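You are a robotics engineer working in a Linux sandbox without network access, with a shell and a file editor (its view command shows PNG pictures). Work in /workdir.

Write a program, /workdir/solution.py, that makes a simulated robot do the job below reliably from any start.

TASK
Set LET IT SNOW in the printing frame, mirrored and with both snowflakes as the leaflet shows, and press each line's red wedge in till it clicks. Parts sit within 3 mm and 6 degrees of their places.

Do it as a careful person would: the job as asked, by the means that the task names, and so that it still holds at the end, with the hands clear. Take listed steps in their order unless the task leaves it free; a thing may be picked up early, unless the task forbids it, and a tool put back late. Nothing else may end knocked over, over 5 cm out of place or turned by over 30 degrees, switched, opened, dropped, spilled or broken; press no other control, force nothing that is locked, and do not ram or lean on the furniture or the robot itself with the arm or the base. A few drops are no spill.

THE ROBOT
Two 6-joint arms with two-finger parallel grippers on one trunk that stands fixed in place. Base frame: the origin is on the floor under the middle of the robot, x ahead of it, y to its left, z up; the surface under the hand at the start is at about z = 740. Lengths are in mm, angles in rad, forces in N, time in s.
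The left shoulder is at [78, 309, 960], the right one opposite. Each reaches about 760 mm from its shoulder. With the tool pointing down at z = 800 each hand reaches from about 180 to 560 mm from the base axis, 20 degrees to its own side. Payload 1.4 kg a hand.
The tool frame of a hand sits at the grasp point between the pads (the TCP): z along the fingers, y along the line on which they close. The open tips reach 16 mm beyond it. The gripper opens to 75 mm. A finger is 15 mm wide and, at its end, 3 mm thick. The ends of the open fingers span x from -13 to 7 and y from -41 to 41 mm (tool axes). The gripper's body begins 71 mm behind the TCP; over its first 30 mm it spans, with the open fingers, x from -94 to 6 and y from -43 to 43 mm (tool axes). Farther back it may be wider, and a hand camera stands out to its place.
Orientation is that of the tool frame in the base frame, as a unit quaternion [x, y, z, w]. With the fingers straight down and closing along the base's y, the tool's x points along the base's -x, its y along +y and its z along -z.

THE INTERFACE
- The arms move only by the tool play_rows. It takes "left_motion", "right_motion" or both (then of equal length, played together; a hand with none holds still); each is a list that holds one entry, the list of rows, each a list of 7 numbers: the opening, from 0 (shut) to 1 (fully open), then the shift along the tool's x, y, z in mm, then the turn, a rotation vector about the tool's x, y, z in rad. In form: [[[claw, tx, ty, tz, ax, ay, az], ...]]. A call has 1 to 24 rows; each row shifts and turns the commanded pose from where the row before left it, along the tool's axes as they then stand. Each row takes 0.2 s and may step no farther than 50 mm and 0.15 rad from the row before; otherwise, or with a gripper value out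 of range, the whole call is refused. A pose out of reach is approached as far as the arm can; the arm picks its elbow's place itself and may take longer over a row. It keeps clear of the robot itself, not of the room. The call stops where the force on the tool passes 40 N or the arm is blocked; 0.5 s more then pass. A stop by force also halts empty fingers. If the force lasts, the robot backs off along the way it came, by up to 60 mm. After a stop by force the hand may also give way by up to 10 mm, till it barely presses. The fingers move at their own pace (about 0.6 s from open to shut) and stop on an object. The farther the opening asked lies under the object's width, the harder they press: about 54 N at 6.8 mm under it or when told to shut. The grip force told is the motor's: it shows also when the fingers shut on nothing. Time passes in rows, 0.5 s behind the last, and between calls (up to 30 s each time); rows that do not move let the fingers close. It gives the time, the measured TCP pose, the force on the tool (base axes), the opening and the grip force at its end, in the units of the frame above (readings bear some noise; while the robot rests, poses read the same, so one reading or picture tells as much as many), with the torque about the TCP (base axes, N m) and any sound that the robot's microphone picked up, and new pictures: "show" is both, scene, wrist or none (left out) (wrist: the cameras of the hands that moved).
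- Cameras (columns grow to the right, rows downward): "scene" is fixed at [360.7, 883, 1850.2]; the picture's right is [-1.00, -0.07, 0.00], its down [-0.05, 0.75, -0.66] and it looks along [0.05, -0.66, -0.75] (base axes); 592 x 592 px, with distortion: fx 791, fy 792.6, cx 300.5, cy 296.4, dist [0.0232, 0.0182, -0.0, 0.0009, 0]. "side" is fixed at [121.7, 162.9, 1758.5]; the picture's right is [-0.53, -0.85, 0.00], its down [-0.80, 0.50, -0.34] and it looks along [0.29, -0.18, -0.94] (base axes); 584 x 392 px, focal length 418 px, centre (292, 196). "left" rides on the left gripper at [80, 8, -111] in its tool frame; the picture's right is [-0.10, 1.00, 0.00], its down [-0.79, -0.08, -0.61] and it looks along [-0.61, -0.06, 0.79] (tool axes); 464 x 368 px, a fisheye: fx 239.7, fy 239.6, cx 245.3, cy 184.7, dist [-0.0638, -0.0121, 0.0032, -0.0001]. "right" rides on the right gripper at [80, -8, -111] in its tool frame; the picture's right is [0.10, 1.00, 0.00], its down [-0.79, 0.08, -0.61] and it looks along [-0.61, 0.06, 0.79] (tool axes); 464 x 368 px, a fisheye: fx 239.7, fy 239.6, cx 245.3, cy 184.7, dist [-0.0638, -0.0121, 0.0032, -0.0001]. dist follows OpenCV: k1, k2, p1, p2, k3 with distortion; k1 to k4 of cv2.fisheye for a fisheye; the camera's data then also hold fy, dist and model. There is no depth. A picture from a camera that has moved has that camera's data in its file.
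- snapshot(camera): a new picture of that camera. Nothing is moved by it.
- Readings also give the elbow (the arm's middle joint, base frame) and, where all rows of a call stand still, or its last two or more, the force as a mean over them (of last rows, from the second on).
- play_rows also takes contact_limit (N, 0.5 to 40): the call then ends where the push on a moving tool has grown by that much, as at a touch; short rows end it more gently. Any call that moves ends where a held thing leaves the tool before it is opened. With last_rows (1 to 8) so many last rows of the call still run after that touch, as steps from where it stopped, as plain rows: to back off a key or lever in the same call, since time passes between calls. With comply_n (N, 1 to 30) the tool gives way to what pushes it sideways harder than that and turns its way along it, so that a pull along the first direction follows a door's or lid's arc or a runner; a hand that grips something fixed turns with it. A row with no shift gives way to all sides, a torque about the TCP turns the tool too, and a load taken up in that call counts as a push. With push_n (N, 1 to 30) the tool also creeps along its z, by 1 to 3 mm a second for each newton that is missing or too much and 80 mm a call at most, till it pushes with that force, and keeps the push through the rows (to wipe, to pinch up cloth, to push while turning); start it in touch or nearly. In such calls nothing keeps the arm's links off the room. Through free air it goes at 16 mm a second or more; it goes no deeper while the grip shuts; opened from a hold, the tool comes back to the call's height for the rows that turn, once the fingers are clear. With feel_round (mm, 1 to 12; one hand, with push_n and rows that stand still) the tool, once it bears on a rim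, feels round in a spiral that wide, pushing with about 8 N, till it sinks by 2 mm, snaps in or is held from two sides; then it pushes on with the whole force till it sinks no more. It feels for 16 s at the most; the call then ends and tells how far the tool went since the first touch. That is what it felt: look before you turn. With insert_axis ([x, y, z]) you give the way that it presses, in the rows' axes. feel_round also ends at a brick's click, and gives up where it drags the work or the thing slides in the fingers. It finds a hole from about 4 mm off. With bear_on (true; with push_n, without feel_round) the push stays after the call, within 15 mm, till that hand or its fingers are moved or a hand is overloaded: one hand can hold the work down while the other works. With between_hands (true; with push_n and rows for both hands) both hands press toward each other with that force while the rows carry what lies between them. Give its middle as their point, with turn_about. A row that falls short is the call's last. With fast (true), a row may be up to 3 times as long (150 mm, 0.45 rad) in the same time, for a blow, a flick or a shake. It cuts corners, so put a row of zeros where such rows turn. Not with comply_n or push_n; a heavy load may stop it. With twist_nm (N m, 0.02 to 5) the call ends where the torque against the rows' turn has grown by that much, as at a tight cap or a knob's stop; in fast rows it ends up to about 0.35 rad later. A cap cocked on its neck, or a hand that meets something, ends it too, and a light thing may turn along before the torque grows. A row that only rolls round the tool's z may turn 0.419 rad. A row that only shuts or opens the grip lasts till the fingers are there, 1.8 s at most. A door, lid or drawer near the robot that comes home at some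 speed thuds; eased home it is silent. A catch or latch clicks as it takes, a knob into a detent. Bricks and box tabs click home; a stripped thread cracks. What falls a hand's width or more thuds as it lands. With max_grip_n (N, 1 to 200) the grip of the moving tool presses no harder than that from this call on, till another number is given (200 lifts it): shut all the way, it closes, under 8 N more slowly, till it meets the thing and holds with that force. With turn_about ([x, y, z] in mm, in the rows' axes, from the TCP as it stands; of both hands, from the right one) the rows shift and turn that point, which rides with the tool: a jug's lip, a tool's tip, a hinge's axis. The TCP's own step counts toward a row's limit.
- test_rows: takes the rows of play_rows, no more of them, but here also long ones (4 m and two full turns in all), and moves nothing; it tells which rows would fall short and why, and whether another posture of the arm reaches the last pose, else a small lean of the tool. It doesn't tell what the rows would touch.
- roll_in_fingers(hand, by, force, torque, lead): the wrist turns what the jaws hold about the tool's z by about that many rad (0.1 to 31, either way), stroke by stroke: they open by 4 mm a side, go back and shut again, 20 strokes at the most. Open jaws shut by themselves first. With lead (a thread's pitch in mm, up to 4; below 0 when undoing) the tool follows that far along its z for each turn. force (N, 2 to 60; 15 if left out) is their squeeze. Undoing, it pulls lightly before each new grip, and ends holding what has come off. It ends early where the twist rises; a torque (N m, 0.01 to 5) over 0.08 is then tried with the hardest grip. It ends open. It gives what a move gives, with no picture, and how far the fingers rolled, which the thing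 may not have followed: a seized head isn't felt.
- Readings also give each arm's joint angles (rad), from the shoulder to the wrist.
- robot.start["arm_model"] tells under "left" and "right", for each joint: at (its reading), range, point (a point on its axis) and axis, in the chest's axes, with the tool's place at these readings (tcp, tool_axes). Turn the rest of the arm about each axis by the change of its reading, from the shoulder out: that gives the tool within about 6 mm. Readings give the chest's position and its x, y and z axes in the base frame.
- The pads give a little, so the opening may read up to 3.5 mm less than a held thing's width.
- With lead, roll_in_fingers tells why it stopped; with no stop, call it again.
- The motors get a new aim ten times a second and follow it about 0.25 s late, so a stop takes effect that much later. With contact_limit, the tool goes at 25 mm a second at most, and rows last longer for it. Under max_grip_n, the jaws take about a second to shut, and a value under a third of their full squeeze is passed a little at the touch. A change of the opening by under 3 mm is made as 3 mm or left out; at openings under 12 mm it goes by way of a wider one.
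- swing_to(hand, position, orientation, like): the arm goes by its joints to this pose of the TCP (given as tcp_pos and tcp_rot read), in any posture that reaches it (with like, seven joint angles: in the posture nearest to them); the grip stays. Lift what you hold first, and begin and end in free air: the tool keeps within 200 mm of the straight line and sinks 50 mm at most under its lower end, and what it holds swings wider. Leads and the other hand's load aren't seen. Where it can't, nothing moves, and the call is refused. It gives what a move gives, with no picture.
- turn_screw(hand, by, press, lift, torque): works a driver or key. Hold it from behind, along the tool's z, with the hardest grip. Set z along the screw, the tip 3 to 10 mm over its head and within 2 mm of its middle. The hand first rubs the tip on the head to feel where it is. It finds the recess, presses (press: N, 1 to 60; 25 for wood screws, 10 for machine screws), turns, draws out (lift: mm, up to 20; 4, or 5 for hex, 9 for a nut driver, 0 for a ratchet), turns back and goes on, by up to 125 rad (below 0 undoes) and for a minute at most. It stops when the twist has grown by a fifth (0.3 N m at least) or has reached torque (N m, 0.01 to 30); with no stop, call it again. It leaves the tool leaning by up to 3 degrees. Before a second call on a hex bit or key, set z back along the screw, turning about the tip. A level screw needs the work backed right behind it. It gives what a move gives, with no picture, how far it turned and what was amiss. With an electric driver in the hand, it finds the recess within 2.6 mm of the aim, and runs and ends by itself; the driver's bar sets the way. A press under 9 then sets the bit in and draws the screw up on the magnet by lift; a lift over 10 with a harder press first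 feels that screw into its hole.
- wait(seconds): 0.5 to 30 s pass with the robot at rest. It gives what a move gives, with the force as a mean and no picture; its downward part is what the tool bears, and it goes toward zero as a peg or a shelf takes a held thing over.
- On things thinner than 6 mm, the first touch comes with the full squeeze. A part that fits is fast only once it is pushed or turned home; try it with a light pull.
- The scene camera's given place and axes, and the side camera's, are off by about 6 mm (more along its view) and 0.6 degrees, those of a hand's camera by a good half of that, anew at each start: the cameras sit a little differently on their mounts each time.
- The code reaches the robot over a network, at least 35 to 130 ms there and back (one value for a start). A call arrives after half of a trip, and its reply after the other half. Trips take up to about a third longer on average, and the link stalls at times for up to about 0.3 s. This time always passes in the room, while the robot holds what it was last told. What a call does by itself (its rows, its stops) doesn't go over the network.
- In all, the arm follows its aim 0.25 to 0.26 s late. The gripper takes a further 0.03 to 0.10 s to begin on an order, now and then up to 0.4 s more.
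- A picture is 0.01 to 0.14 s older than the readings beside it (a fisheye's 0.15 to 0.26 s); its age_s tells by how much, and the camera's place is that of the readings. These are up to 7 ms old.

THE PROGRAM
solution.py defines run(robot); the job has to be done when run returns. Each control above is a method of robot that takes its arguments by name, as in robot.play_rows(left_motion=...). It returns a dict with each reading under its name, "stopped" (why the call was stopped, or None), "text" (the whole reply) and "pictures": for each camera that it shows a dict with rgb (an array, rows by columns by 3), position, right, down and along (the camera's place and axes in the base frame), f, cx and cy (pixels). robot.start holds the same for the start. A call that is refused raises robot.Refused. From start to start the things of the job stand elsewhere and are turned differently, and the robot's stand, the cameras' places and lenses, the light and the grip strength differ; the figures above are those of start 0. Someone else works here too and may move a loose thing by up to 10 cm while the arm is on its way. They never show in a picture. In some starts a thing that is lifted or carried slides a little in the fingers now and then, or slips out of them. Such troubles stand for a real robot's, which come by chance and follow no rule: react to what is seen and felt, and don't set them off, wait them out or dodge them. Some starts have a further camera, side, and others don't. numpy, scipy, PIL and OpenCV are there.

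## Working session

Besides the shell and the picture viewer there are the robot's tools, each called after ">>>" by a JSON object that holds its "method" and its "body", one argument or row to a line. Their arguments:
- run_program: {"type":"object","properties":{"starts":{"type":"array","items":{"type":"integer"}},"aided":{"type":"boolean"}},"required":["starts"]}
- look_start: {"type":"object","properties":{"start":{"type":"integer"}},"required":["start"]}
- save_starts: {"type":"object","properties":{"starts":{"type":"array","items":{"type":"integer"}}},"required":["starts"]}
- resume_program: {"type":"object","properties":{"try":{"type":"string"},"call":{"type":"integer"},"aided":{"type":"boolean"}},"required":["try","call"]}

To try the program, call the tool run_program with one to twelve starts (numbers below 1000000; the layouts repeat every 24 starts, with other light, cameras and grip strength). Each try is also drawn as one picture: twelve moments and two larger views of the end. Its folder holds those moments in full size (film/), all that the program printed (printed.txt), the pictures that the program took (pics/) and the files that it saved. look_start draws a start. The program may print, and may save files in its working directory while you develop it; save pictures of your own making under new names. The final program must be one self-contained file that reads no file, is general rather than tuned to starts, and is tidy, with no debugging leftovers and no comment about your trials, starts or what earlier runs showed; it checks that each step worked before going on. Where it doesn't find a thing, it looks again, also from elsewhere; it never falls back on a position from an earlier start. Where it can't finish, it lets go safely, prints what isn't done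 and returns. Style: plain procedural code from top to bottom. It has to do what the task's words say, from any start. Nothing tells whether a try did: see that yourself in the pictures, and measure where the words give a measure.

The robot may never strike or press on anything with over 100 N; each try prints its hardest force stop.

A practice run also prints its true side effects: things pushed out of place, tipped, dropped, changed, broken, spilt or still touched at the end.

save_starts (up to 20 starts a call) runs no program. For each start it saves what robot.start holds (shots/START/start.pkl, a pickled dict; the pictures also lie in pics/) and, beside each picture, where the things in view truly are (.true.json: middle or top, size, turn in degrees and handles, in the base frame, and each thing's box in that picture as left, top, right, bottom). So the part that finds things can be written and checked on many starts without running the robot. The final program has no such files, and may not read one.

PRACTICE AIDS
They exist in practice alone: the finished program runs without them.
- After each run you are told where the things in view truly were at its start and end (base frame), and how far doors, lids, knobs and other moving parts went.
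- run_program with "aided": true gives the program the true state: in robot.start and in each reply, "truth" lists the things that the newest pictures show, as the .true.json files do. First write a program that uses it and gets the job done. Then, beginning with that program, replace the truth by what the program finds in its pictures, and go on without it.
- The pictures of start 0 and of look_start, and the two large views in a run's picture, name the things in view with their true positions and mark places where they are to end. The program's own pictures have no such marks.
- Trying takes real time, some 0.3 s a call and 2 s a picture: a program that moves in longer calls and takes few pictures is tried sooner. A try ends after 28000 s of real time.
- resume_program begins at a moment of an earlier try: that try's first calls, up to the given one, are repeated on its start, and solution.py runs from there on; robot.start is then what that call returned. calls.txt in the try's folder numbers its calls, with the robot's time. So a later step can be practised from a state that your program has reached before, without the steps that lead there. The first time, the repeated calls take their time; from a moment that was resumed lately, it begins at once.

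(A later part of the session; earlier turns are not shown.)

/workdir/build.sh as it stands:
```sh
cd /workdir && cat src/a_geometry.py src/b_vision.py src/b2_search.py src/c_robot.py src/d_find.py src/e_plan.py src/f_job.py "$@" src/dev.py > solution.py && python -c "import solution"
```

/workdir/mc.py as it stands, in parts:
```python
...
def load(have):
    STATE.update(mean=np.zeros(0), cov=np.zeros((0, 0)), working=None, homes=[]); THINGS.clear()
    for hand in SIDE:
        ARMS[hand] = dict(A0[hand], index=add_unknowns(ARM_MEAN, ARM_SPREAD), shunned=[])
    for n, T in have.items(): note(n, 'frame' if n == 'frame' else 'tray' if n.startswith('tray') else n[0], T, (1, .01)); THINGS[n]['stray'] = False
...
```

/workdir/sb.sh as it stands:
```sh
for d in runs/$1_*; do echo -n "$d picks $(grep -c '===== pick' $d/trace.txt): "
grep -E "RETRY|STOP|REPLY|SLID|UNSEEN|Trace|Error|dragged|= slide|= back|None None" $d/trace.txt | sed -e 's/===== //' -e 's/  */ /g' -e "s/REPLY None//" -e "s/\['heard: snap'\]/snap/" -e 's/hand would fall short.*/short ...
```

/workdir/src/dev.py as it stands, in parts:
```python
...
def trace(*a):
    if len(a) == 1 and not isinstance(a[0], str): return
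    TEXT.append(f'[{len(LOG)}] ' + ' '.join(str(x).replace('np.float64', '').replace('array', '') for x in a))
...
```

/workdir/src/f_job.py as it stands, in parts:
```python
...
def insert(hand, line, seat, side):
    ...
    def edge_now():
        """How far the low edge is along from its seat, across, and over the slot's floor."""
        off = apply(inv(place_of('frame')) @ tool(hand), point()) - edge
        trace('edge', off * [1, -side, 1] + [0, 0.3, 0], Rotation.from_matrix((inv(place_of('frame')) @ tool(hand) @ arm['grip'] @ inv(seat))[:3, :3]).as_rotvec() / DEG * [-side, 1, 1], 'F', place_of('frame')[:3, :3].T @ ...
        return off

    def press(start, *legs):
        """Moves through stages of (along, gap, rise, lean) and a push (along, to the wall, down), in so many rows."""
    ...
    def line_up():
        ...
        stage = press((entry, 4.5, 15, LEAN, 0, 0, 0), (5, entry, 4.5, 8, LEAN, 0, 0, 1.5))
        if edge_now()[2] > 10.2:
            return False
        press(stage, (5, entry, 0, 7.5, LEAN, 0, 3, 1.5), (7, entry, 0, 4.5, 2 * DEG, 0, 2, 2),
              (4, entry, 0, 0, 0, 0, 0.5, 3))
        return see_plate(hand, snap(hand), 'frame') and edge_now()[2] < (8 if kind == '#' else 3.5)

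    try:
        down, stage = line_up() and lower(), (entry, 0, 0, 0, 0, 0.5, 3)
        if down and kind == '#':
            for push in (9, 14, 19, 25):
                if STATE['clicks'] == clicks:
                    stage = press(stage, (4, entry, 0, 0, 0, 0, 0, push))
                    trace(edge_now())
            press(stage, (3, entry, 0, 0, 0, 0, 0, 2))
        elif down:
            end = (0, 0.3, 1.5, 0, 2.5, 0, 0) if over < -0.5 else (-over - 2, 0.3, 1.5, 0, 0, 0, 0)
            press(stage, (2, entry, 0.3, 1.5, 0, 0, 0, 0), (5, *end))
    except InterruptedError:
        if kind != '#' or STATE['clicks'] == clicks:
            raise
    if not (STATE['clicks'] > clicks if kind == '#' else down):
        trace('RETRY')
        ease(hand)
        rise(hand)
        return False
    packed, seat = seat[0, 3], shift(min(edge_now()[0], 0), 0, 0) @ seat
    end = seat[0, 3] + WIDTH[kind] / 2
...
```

```bash
cd /workdir && n=$(grep -n "insert N" runs/026_start104/trace.txt | head -1 | cut -d: -f1); sed -n "$((n-12)),$((n+70))p" runs/026_start104/trace.txt | cut -c1-220
```

```text
[440] edge [-3.15  0.15  2.5 ] [-0.46  0.17  0.39] F [ 1.89 -2.14 -0.1 ]
[444] plate frame ((0.88), (0.2), ([-0.21,  0.31,  0.31, -0.  , -0.02, -0.02]))
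[444] part S13 (0.72, 0.1, (6.7), ([ 0.19,  0.19,  0.58, -1.38,  1.27, -0.89]))
[444] ===== pick N N3 left 5.6
[450] ident [519.28 283.45 742.81] [('N', 0.04, 0.78, 108, (1.0)), ('N', 0.05, 0.78, 108, (1.0)), ('H', 0.18, 0.74, 108, (1.0)), ('H', 0.19, 0.74, 108, (1.0)), ('W', 0.26, 0.71, 105, (1.0)), ('W', 0.28, 0.72, 107, (1.0))
[450] part N3 (0.78, 0.04, (0.6), ([ 0.74,  0.16, -0.84,  0.62,  0.87, -0.01]))
[452] part N3 (0.75, 0.06, (0.5), ([ 0.21, -0.21, -0.17, -0.08, -0.26,  0.28]))
[452] pick off [ -0.55   1.13 -20.44  -0.12   0.07  -0.15]
[455] part N3 (0.73, 0.05, (0.6), ([ 1.13, -0.15, -0.15, -0.14, -0.53,  0.1 ]))
[455] pick off [-0.57 -0.07  0.01 -0.09  0.08 -0.1 ]
[456] width 22.8 [ 0.56 -0.    0.01 -0.   -0.08  0.  ]
[457] --- deliver 2.9 1
[461] insert N over -1.4 entry -9.0 tilt 40 [-0.62  0.98  1.1   0.37  0.16  0.4 ]
[461] held N3 0.05 0.0
[461] find frame [(0.92)] ((1.0), ([-0.22, -0.52,  0.63, -0.1 , -0.11,  0.15]))
[461] plate frame ((0.92), (0.5), ([-0.07, -0.53,  0.56, -0.14, -0.04,  0.11]))
[463] plate frame ((0.86), (0.6), ([0.25, 0.83, 0.05, 0.01, 0.  , 0.08]))
[465] held N3 0.07 0.2
[465] plate frame ((0.81), (0.6), ([ 0.02, -0.25,  0.02, -0.04,  0.01,  0.05]))
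[465] edge [-8.78  4.77 15.61] [ 8.   -0.06  0.08] F [-0.78  1.26  0.2 ]
[466] edge [-12.35   4.12   8.01] [ 7.86  0.81 -0.03] F [ 2.06 -1.5   2.1 ]
[468] plate frame ((0.75), (0.7), ([-0.7 , -0.15, -0.91,  0.03,  0.08,  0.07]))
[468] edge [-12.53   0.06   0.75] [ 0.42  0.98 -0.37] F [ 1.42 -0.41  2.9 ]
[469] edge [ 2.11  0.14 12.43] [-0.22 -0.76  0.27] F [ 7.51 -1.66  4.1 ]
[473] plate frame ((0.81), (0.4), ([-0.04, -0.48,  0.81, -0.02, -0.06, -0.01]))
[473] part N3 (0.46, 0.41, (13.7), ([-6.43, -1.15,  0.13,  0.35,  0.73, -0.27]))
[473] part N3 (0.35, 0.44, (0.4), ([-0.05, -0.07,  0.01,  0.01,  0.07,  0.56]))
[476] find frame [(0.85)] ((1.9), ([ 0.78,  1.16, -0.15, -0.09, -0.17,  0.14]))
[476] plate frame ((0.85), (0.5), ([ 0.74,  1.15, -0.15, -0.01, -0.07,  0.12]))
[476] part N3 (0.53, 0.37, (11.1), ([ 2.31, -1.03, -0.66, -0.66, -0.74, -0.45]))
[479] find frame [(0.87)] ((4.0), ([-1.08, -1.28,  1.46, -0.18,  0.22, -0.1 ]))
[479] plate frame ((0.87), (1.6), ([-0.76, -1.24,  1.2 , -0.15,  0.06, -0.11]))
[479] part N3 (0.41, 0.36, (4.7), ([-3.87, -0.6 ,  0.22,  0.44,  0.24, -0.53]))
[479] part N3 (0.42, 0.34, (4.4), ([-3.52, -0.56,  0.2 ,  0.5 ,  0.41, -0.56]))
[482] find frame [(0.83)] ((4.3), ([ 1.26, -0.05, -1.5 , -0.18, -0.05,  0.23]))
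[482] plate frame ((0.83), (2.3), ([ 1.1 ,  0.18, -1.28, -0.08, -0.01,  0.14]))
[482] part N3 (0.56, 0.26, (6.9), ([-3.17,  0.5 ,  0.65, -0.05, -0.53,  1.13]))
[482] UNSEEN N3
[485] find frame [(0.81)] ((0.4), ([-0.32, -0.39,  0.58, -0.07, -0.02, -0.04]))
[485] plate frame ((0.81), (0.3), ([-0.3 , -0.41,  0.55, -0.06, -0.  , -0.05]))
[485] ident [571.72 -39.2  756.39] [('E', 0.32, 0.58, 84, (0.54)), ('S', 0.33, 0.58, 85, (0.55)), ('T', 0.33, 0.59, -94, (0.43)), ('L', 0.34, 0.59, -94, (0.47)), ('L', 0.34, 0.59, 84, (0.58)), ('_', 0.37, 0.57, 95, (0.55
[485] ident [460.36  -5.13 740.79] []
[490] find frame [(0.83)] ((26.0), ([-1.34,  4.43, -3.56,  0.7 ,  0.06,  0.01]))
[490] plate frame ((0.83), (5.2), ([-0.3 ,  1.96, -1.84,  0.32,  0.11,  0.11]))
[490] ident [470.68 -61.83 742.2 ] [('T', 0.06, 0.57, 14, (1.0)), ('L', 0.06, 0.55, 101, (1.0)), ('L', 0.07, 0.56, 98, (1.0)), ('T', 0.08, 0.58, 9, (1.0)), ('E', 0.11, 0.51, -16, (1.0)), ('H', 0.14, 0.54, 73, (1.0)), ('N
[490] ident [579.59 -39.73 748.66] [('_', 0.04, 0.68, 82, (0.75)), ('_', 0.05, 0.68, 82, (0.77)), ('L', 0.07, 0.63, 81, (0.73)), ('L', 0.07, 0.62, 80, (0.73)), ('T', 0.08, 0.61, -100, (0.6)), ('T', 0.12, 0.56, -10, (0.73
[490] ident [623.76 -93.06 747.25] [('N', 0.1, 0.62, 74, (0.99)), ('N', 0.11, 0.62, 73, (0.99)), ('H', 0.1, 0.6, 74, (0.99)), ('H', 0.11, 0.61, 73, (0.99)), ('O', 0.11, 0.6, 73, (0.99)), ('W', 0.12, 0.59, 61, (0.99)), ('
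[490] ident [539.59 -19.35 757.91] []
[490] ident [517.84 -21.27 756.44] []
[493] find frame [(0.8), (0.8)] ((5.7), ([-0.49,  0.27,  1.84, -0.36, -0.06,  0.07]))
[493] plate frame ((0.8), (1.8), ([-0.43,  0.21,  1.78, -0.14, -0.11,  0.11]))
[493] ident [659.52  -2.17 771.06] [('L', 0.12, 0.6, 19, (0.96)), ('W', 0.12, 0.55, 115, (0.71)), ('L', 0.14, 0.6, 15, (0.97)), ('T', 0.16, 0.58, -164, (0.77)), ('E', 0.16, 0.57, 24, (0.76)), ('H', 0.18, 0.57, 115, (0.61
[493] ident [472.76  39.84 751.19] [('I', 0.03, 0.65, -10, (1.0)), ('E', 0.03, 0.64, 169, (1.0)), ('I', 0.04, 0.65, 170, (1.0)), ('E', 0.04, 0.64, 169, (1.0)), ('N', 0.04, 0.63, 170, (1.0)), ('*', 0.03, 0.61, 81, (1.0)),
[493] ident [569.29 -42.31 755.51] [('W', 0.23, 0.7, 84, (0.55)), ('W', 0.23, 0.7, -95, (0.47)), ('*', 0.24, 0.67, -7, (0.5)), ('T', 0.24, 0.65, 172, (0.59)), ('W', 0.25, 0.65, -9, (0.42)), ('S', 0.25, 0.65, -6, (0.58)),
[493] ident [472.71  21.54 742.84] [('E', 0.04, 0.63, 168, (1.0)), ('N', 0.04, 0.62, 168, (1.0)), ('E', 0.04, 0.62, 167, (1.0)), ('E', 0.04, 0.62, -10, (1.0)), ('N', 0.04, 0.6, -12, (1.0)), ('E', 0.03, 0.57, -102, (1.0))
[493] ===== pick N None None inf
[493] hardship frame 2.3
[493] hardship tray 1 0.9
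[493] hardship tray 2 0.4
[493] ===== pick N None None inf
[512] likely frame [551.87 -18.77 757.  ] 1.66 9
[512] likely frame [620.41 644.01 757.  ] 1.14 6
[512] likely frame [875.96 576.72 757.  ] 1.01 6
[512] likely frame [863.62 123.97 757.  ] 0.38 5
[515] find frame [(0.74), (0.81)] ((124.5), ([ -7.14,  -3.13,   1.43,   0.73,   0.72, 179.81]))
[515] plate frame ((0.89), (1.9), ([-0.06,  0.6 , -0.35,  0.31,  0.17,  0.2 ]))
[518] find frame [(0.84)] ((5.3), ([ 0.69,  1.48, -0.65,  0.47,  0.08,  0.01]))
[518] plate frame ((0.84), (2.7), ([ 0.79,  1.14, -0.33,  0.33,  0.04, -0.02]))
[521] find frame [(0.8), (0.8)] ((3.9), ([-0.22,  1.  ,  1.67, -0.24, -0.14,  0.02]))
[521] plate frame ((0.83), (0.9), ([-0.15,  0.93,  1.57, -0.01, -0.17,  0.05]))
[521] likely tray [536.64 226.02 749.  ] 3.68 9
[521] likely tray [ 505.07 -296.67  749.  ] 2.99 8
[521] likely tray [ 248.85 -350.31  749.  ] 0.76 4
[521] likely tray [261.8  -94.79 749.  ] 0.27 2
[526] find tray 1 [(0.93), (0.74)] ((3.7), ([ 1.18,  0.52, -0.26, -1.44, -2.52, -0.63]))
[526] plate tray 1 ((0.93), (3.7), ([-0.02, -0.01, -0.26, -1.39, -2.55, -0.03]))
[526] ident [554.63 180.12 749.21] [('*', 0.04, 0.78, 109, (1.0)), ('*', 0.04, 0.78, 109, (1.0)), ('*', 0.27, 0.73, -159, (1.0)), ('*', 0.28, 0.73, -159, (1.0)), ('A', 0.3, 0.69, 108, (1.0)), ('A', 0.3, 0.7, -71, (1.0)),
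[526] part *19 (0.79, 0.04, (0.4), ([-0.44, -0.39,  1.85, -0.19, -1.04, -0.06]))
[526] ident [595.53 252.25 745.68] [('W', 0.04, 0.83, 21, (1.0)), ('W', 0.04, 0.83, 21, (1.0)), ('N', 0.26, 0.72, 21, (1.0)), ('A', 0.27, 0.74, -159, (1.0)), ('*', 0.29, 0.76, 20, (1.0)), ('*', 0.3, 0.77, 21, (1.0)), ('*
[526] part W20 (0.84, 0.04, (0.7), ([ 0.36, -0.15, -0.01,  0.25, -1.67, -0.02]))
[526] ident [611.87 202.25 748.89] [('A', 0.04, 0.83, -67, (1.0)), ('A', 0.04, 0.83, -67, (1.0)), ('*', 0.21, 0.78, 114, (1.0)), ('*', 0.21, 0.77, 114, (1.0)), ('A', 0.23, 0.75, 29, (1.0)), ('A', 0.26, 0.75, -157, (1.0))
[526] part A21 (0.84, 0.04, (0.5), ([ 0.81,  1.07,  1.6 ,  0.9 , -0.9 ,  0.11]))
[526] ident [641.22 187.21 739.16] []
```

```bash
cd /workdir && cat > fin.py <<'E'
import re,glob,sys,numpy as np
rows=[]
for f in sorted(glob.glob(f'/workdir/runs/{sys.argv[1]}_start*/trace.txt')):
    L=open(f).read().split('\n')
    for i,l in enumerate(L):
        m=re.match(r'\[(\d+)\] insert (\S) over (\S+) entry (\S+) tilt (\S+) \[(.*)\]',l)
        if m and m[2]!='#':
            E=[]
            for x in L[i+1:]:
                if '=====' in x or '---' in x or 'RETRY' in x: break
                if ' edge ' in x: E.append([float(v) for v in re.findall(r'-?\d+\.\d*',x.split('edge')[1])])
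            if 'RETRY' not in x and len(E)>=3: rows.append((f.split('/')[-2],m[1],m[2],float(m[3]),float(m[4]),float(m[5]),[float(v) for v in m[6].split()],np.array(E[-2]),np.array(E[-1])))
z=np.array([r[-1][2] for r in rows]); print(len(z),np.percentile(z,[5,50,75,90,95,99,100]).round(1))
x=np.array([r[-1][0] for r in rows]); print('along',np.percentile(x,[0,1,5,50,75,90,95,99,100]).round(1))
for r in sorted(rows,key=lambda r:-r[-1][2])[:int(sys.argv[2])]: print(*r[:7],r[7][:3],r[8])
E
python fin.py '02?' 25
```

```text
453 [ 0.7  2.5  3.6  4.9  5.9  7.5 12.4]
along [-5.8 -5.  -2.3  2.6  3.6  4.4  4.7  5.4 10.8]
026_start104 461 N -1.4 -9.0 40.0 [-0.62, 0.98, 1.1, 0.37, 0.16, 0.4] [-12.53   0.06   0.75] [ 2.11  0.14 12.43 -0.22 -0.76  0.27  7.51 -1.66  4.1 ]
024_start104 467 N -1.6 -5.6 40.0 [-0.61, 0.99, 1.07, 0.38, 0.15, 0.39] [-9.08  0.11  0.58] [ 2.01 -0.63  8.53  0.01 -0.29  0.04  7.84 -2.58 -0.8 ]
021_start82 388 N -3.2 -10.4 34.0 [0.6, 0.94, 1.12, 0.48, -0.1, 0.1] [-16.05   0.11   0.22] [ 2.54 -0.24  7.97  0.05 -0.85 -0.14  6.43  0.5  -0.2 ]
022_start86 356 S -1.8 -6.1 0.0 [-0.55, 0.83, 1.28, 0.9, -0.01, -1.58] [-7.78  0.12  0.47] [ 3.52  1.29  7.78 -0.14 -0.73  0.26  2.68  1.56  0.6 ]
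021_start80 341 * -9.0 -6.0 39.0 [0.48, 0.98, 1.05, 0.47, -0.32, -0.64] [-11.64   0.42   1.01] [ 0.73  0.35  7.51 -0.28 -0.43 -0.07  0.54  2.95  1.4 ]
021_start80 137 E -2.4 -6.5 40.0 [-0.52, 0.93, 1.18, 0.33, 0.09, 0.33] [-10.79   0.42   0.72] [ 1.    0.18  7.43  0.5  -0.74 -0.    5.92 -0.87  1.3 ]
022_start48 320 S -2.5 -5.8 40.0 [0.58, 0.98, 1.08, 0.4, -0.22, -0.49] [-10.97   0.45  -0.03] [ 2.13 -1.19  7.3   0.22 -0.62 -0.17  4.05 -0.89  0.7 ]
022_start87 396 O -2.9 -11.8 35.0 [0.52, 0.88, 1.22, 0.6, 0.45, 0.97] [-15.3    0.07   0.56] [ 3.46  0.23  7.25 -0.14 -1.09  0.15  2.41 -0.44 -0.2 ]
026_start104 401 * -9.0 -6.0 40.0 [0.48, 0.96, 1.1, 0.43, -0.35, -0.63] [-10.32   0.05   1.08] [ 1.33 -0.29  6.92 -0.32 -0.94 -0.08  4.58 -1.08  0.4 ]
021_start73 523 W -5.4 -5.9 35.0 [-0.81, 0.78, 1.41, 0.39, 0.31, 0.69] [-10.88   0.54  -0.7 ] [ 4.6   0.46  6.68 -0.35 -1.05  0.09  0.22  2.23  1.1 ]
021_start80 214 _ -3.9 -6.5 35.0 [-0.54, 0.85, 1.28, 0.39, 0.07, 0.34] [-11.46   0.48  -0.57] [ 3.52  0.59  6.56  0.11 -0.82  0.17  2.6   0.25  0.8 ]
021_start80 390 S -1.2 -6.6 41.0 [0.52, 0.89, 1.25, 0.36, -0.37, -0.66] [-10.3    1.04   0.5 ] [ 1.68 -0.41  6.52 -0.13 -0.89 -0.11  3.03 -0.66  0.8 ]
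021_start72 311 S -1.8 -6.4 40.0 [0.58, 0.98, 1.1, 0.4, -0.23, -0.49] [-10.49   0.49  -0.25] [ 2.68 -0.53  6.49  0.26 -0.65 -0.1   5.07 -1.23  1.1 ]
021_start73 462 N -2.7 -5.7 34.0 [-0.76, 0.93, 1.14, 0.53, 0.26, 0.64] [-10.01   0.3    0.07] [ 3.97 -0.09  6.45  0.   -0.95  0.14  4.96 -1.69 -0.3 ]
021_start82 414 O -2.7 -10.4 27.0 [0.61, 0.96, 1.03, 0.67, -0.11, 0.09] [-14.65   0.04   0.58] [ 1.87  0.16  6.45  0.07 -0.58 -0.01  2.64  0.05  0.1 ]
022_start48 293 * -9.0 -6.0 40.0 [-0.52, 1.01, 1.02, 0.44, 0.26, 0.54] [-10.29   0.19   0.43] [ 2.1  -0.4   6.42  0.06 -0.42  0.14  2.22  0.38  1.  ]
024_start104 140 E -2.2 -6.4 40.0 [-0.53, 0.93, 1.18, 0.33, 0.1, 0.33] [-8.59  0.26  1.26] [ 0.17 -0.11  6.41 -0.16 -0.3  -0.15  7.73 -2.09  1.4 ]
022_start48 354 N -2.1 -5.5 34.0 [-0.54, 0.93, 1.12, 0.52, 0.22, 0.58] [-9.79  0.27 -0.03] [ 2.88 -0.09  6.29  0.15 -0.88  0.29  4.89 -2.26  0.8 ]
020_start70 226 _ -2.4 -6.3 19.0 [-0.52, 1.03, 0.86, 0.91, 0.14, -0.01] [-10.26   0.14  -0.85] [ 4.01  1.04  6.25  0.02 -0.91  0.14  3.81  0.4   1.7 ]
021_start82 296 * -9.0 -6.0 40.0 [0.6, 1.07, 0.91, 0.47, -0.09, 0.11] [-11.69  -0.17   0.87] [ 0.82  1.72  6.13 -0.02 -0.42 -0.3   7.41 -1.21  1.2 ]
024_start104 93 L -9.0 -6.0 40.0 [-0.51, 1.02, 1.02, 0.39, 0.09, 0.32] [-8.98 -0.04  1.12] [ 0.26 -1.63  6.08 -0.2  -0.36  0.2   7.   -2.05  0.6 ]
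022_start93 68 L -9.0 -6.0 10.0 [0.59, 0.88, 1.15, 0.89, 0.0, -0.68] [-7.86 -0.15  0.3 ] [ 1.42 -0.08  5.98 -0.32 -0.57  0.04  1.31  2.71  0.6 ]
021_start72 339 N -2.2 -7.0 34.0 [-0.54, 0.94, 1.12, 0.52, 0.22, 0.58] [-10.96  -0.03   0.51] [ 2.43 -0.32  5.97 -0.11 -0.24 -0.11  3.92  0.19  0.8 ]
021_start80 455 O -1.9 -5.5 27.0 [0.51, 0.93, 1.1, 0.67, -0.21, -0.71] [-8.61  0.14  0.8 ] [ 1.99  0.27  5.89  0.2  -0.6   0.02  4.01 -0.88  1.  ]
020_start70 438 N -2.6 -5.5 28.0 [-0.52, 0.99, 0.99, 0.68, -0.1, 0.12] [-1.059e+01 -1.000e-02  7.000e-02] [ 3.14 -0.25  5.86  0.01 -0.45 -0.2   1.29 -0.37 -0.1 ]
```

```bash
cd /workdir && python - <<'E'
import pickle,numpy as np
from PIL import Image
st,L,C=pickle.load(open('runs/026_start104/log.pkl','rb'))
ims=[]
for n in (468,473,476,479,482,485):
    pic=list(L[n-1][2]['pictures'].values())[0]
    ims.append(Image.fromarray(pic['rgb']).crop((95,20,395,240)).resize((600,440),Image.BICUBIC))
W=Image.new('RGB',(1800,880))
for i,m in enumerate(ims): W.paste(m,(600*(i%3),440*(i//3)))
W.save('v/a.png')
for n in range(465,473):
    k,kw,r=L[n-1]
    print(n,k,r.get('left_tcp_pos'),r.get('left_force'),r.get('left_joint angles'),r.get('left_width'))
E
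```

```text
465 snapshot None None None None
466 play_rows [552.6, -46.2, 786.5] [-1.7, 1.9, 2.1] [0.63, 1.04, 0.0, 1.155, 0.265, 1.74, 0.415] 22.8
467 play_rows [551.5, -45.5, 777.1] [-1.3, 0.7, 2.9] [0.665, 1.1, 0.0, 1.059, 0.349, 1.85, 0.363] 22.8
468 snapshot None None None None
469 play_rows [565.0, -49.2, 788.8] [-7.0, 3.2, 4.1] [0.661, 1.127, 0.0, 0.97, 0.386, 1.874, 0.356] 22.8
470 play_rows [563.9, -49.7, 788.8] [-2.9, 2.1, 2.6] [0.663, 1.127, 0.0, 0.969, 0.389, 1.873, 0.356] 22.8
471 play_rows [563.3, -50.3, 788.9] [-0.2, -0.4, -0.1] [0.665, 1.127, 0.0, 0.97, 0.391, 1.873, 0.356] 41.8
472 play_rows [562.8, -50.7, 811.7] [2.1, -1.7, -0.6] [0.665, 1.101, 0.0, 0.925, 0.469, 1.873, 0.356] 41.8
```

View /workdir/v/a.png

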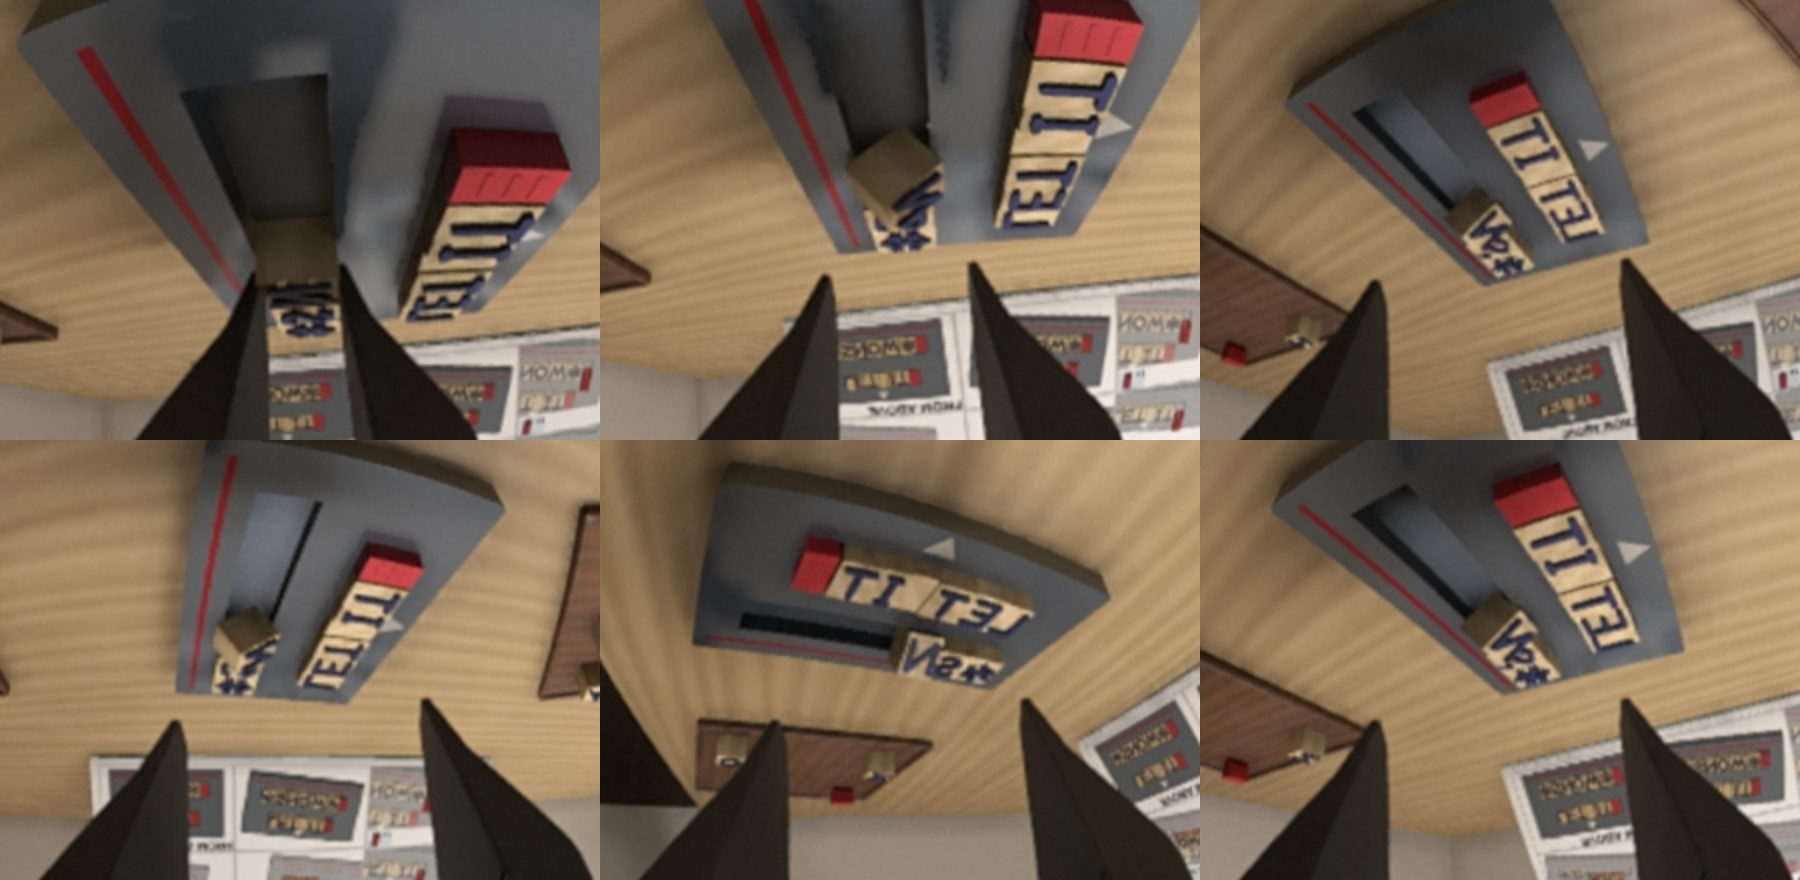

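```bash
cd /workdir && python - <<'E'
p='src/f_job.py'; s=open(p).read()
old=s[s.index("        elif down:\n"):s.index("    except InterruptedError:\n        if kind != '#'")]
s=s.replace(old,"""        elif down:
            down = slide_up(stage)
""")
s=s.replace("""    try:
        down, stage = line_up()""","""    def slide_up(stage):
        end, push = (0, 2.5) if over < -0.5 else (-over - 2, 0)
        press(stage, (2, entry, 0.3, 0, 0, 0, 0, 1), (5, end, 0.3, 0, 0, push, 0, 1))
        along, _, lift = edge_now()
        if lift > 3.5:
            trace('HIGH', round(lift, 1))
            press((along, 0.3, lift, 0, 0, 0, 0), (4, along - 1, 0.3, 0, 0, 0, 0, 2))
        return edge_now()[2] < 5.5

    try:
        down, stage = line_up()""")
open(p,'w').write(s)
E
sed -i 's/RETRY|STOP/RETRY|HIGH|STOP/' sb.sh; bash build.sh; sed -n '/def lower/,/return False$/p;/def slide_up/,/raise$/p' src/f_job.py
```

```text
    def lower():
        stage = press((entry, 4.5, 15, LEAN, 0, 0, 0), (5, entry, 4.5, 8, LEAN, 0, 0, 1.5))
        if edge_now()[2] > 10.2:
            return False
    def slide_up(stage):
        end, push = (0, 2.5) if over < -0.5 else (-over - 2, 0)
        press(stage, (2, entry, 0.3, 0, 0, 0, 0, 1), (5, end, 0.3, 0, 0, push, 0, 1))
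        along, _, lift = edge_now()
        if lift > 3.5:
            trace('HIGH', round(lift, 1))
            press((along, 0.3, lift, 0, 0, 0, 0), (4, along - 1, 0.3, 0, 0, 0, 0, 2))
        return edge_now()[2] < 5.5

    try:
        down, stage = line_up() and lower(), (entry, 0, 0, 0, 0, 0.5, 3)
        if down and kind == '#':
            for push in (9, 14, 19, 25):
                if STATE['clicks'] == clicks:
                    stage = press(stage, (4, entry, 0, 0, 0, 0, 0, push))
                    trace(edge_now())
            press(stage, (3, entry, 0, 0, 0, 0, 0, 2))
        elif down:
            down = slide_up(stage)
    except InterruptedError:
        if kind != '#' or STATE['clicks'] == clicks:
            raise
```

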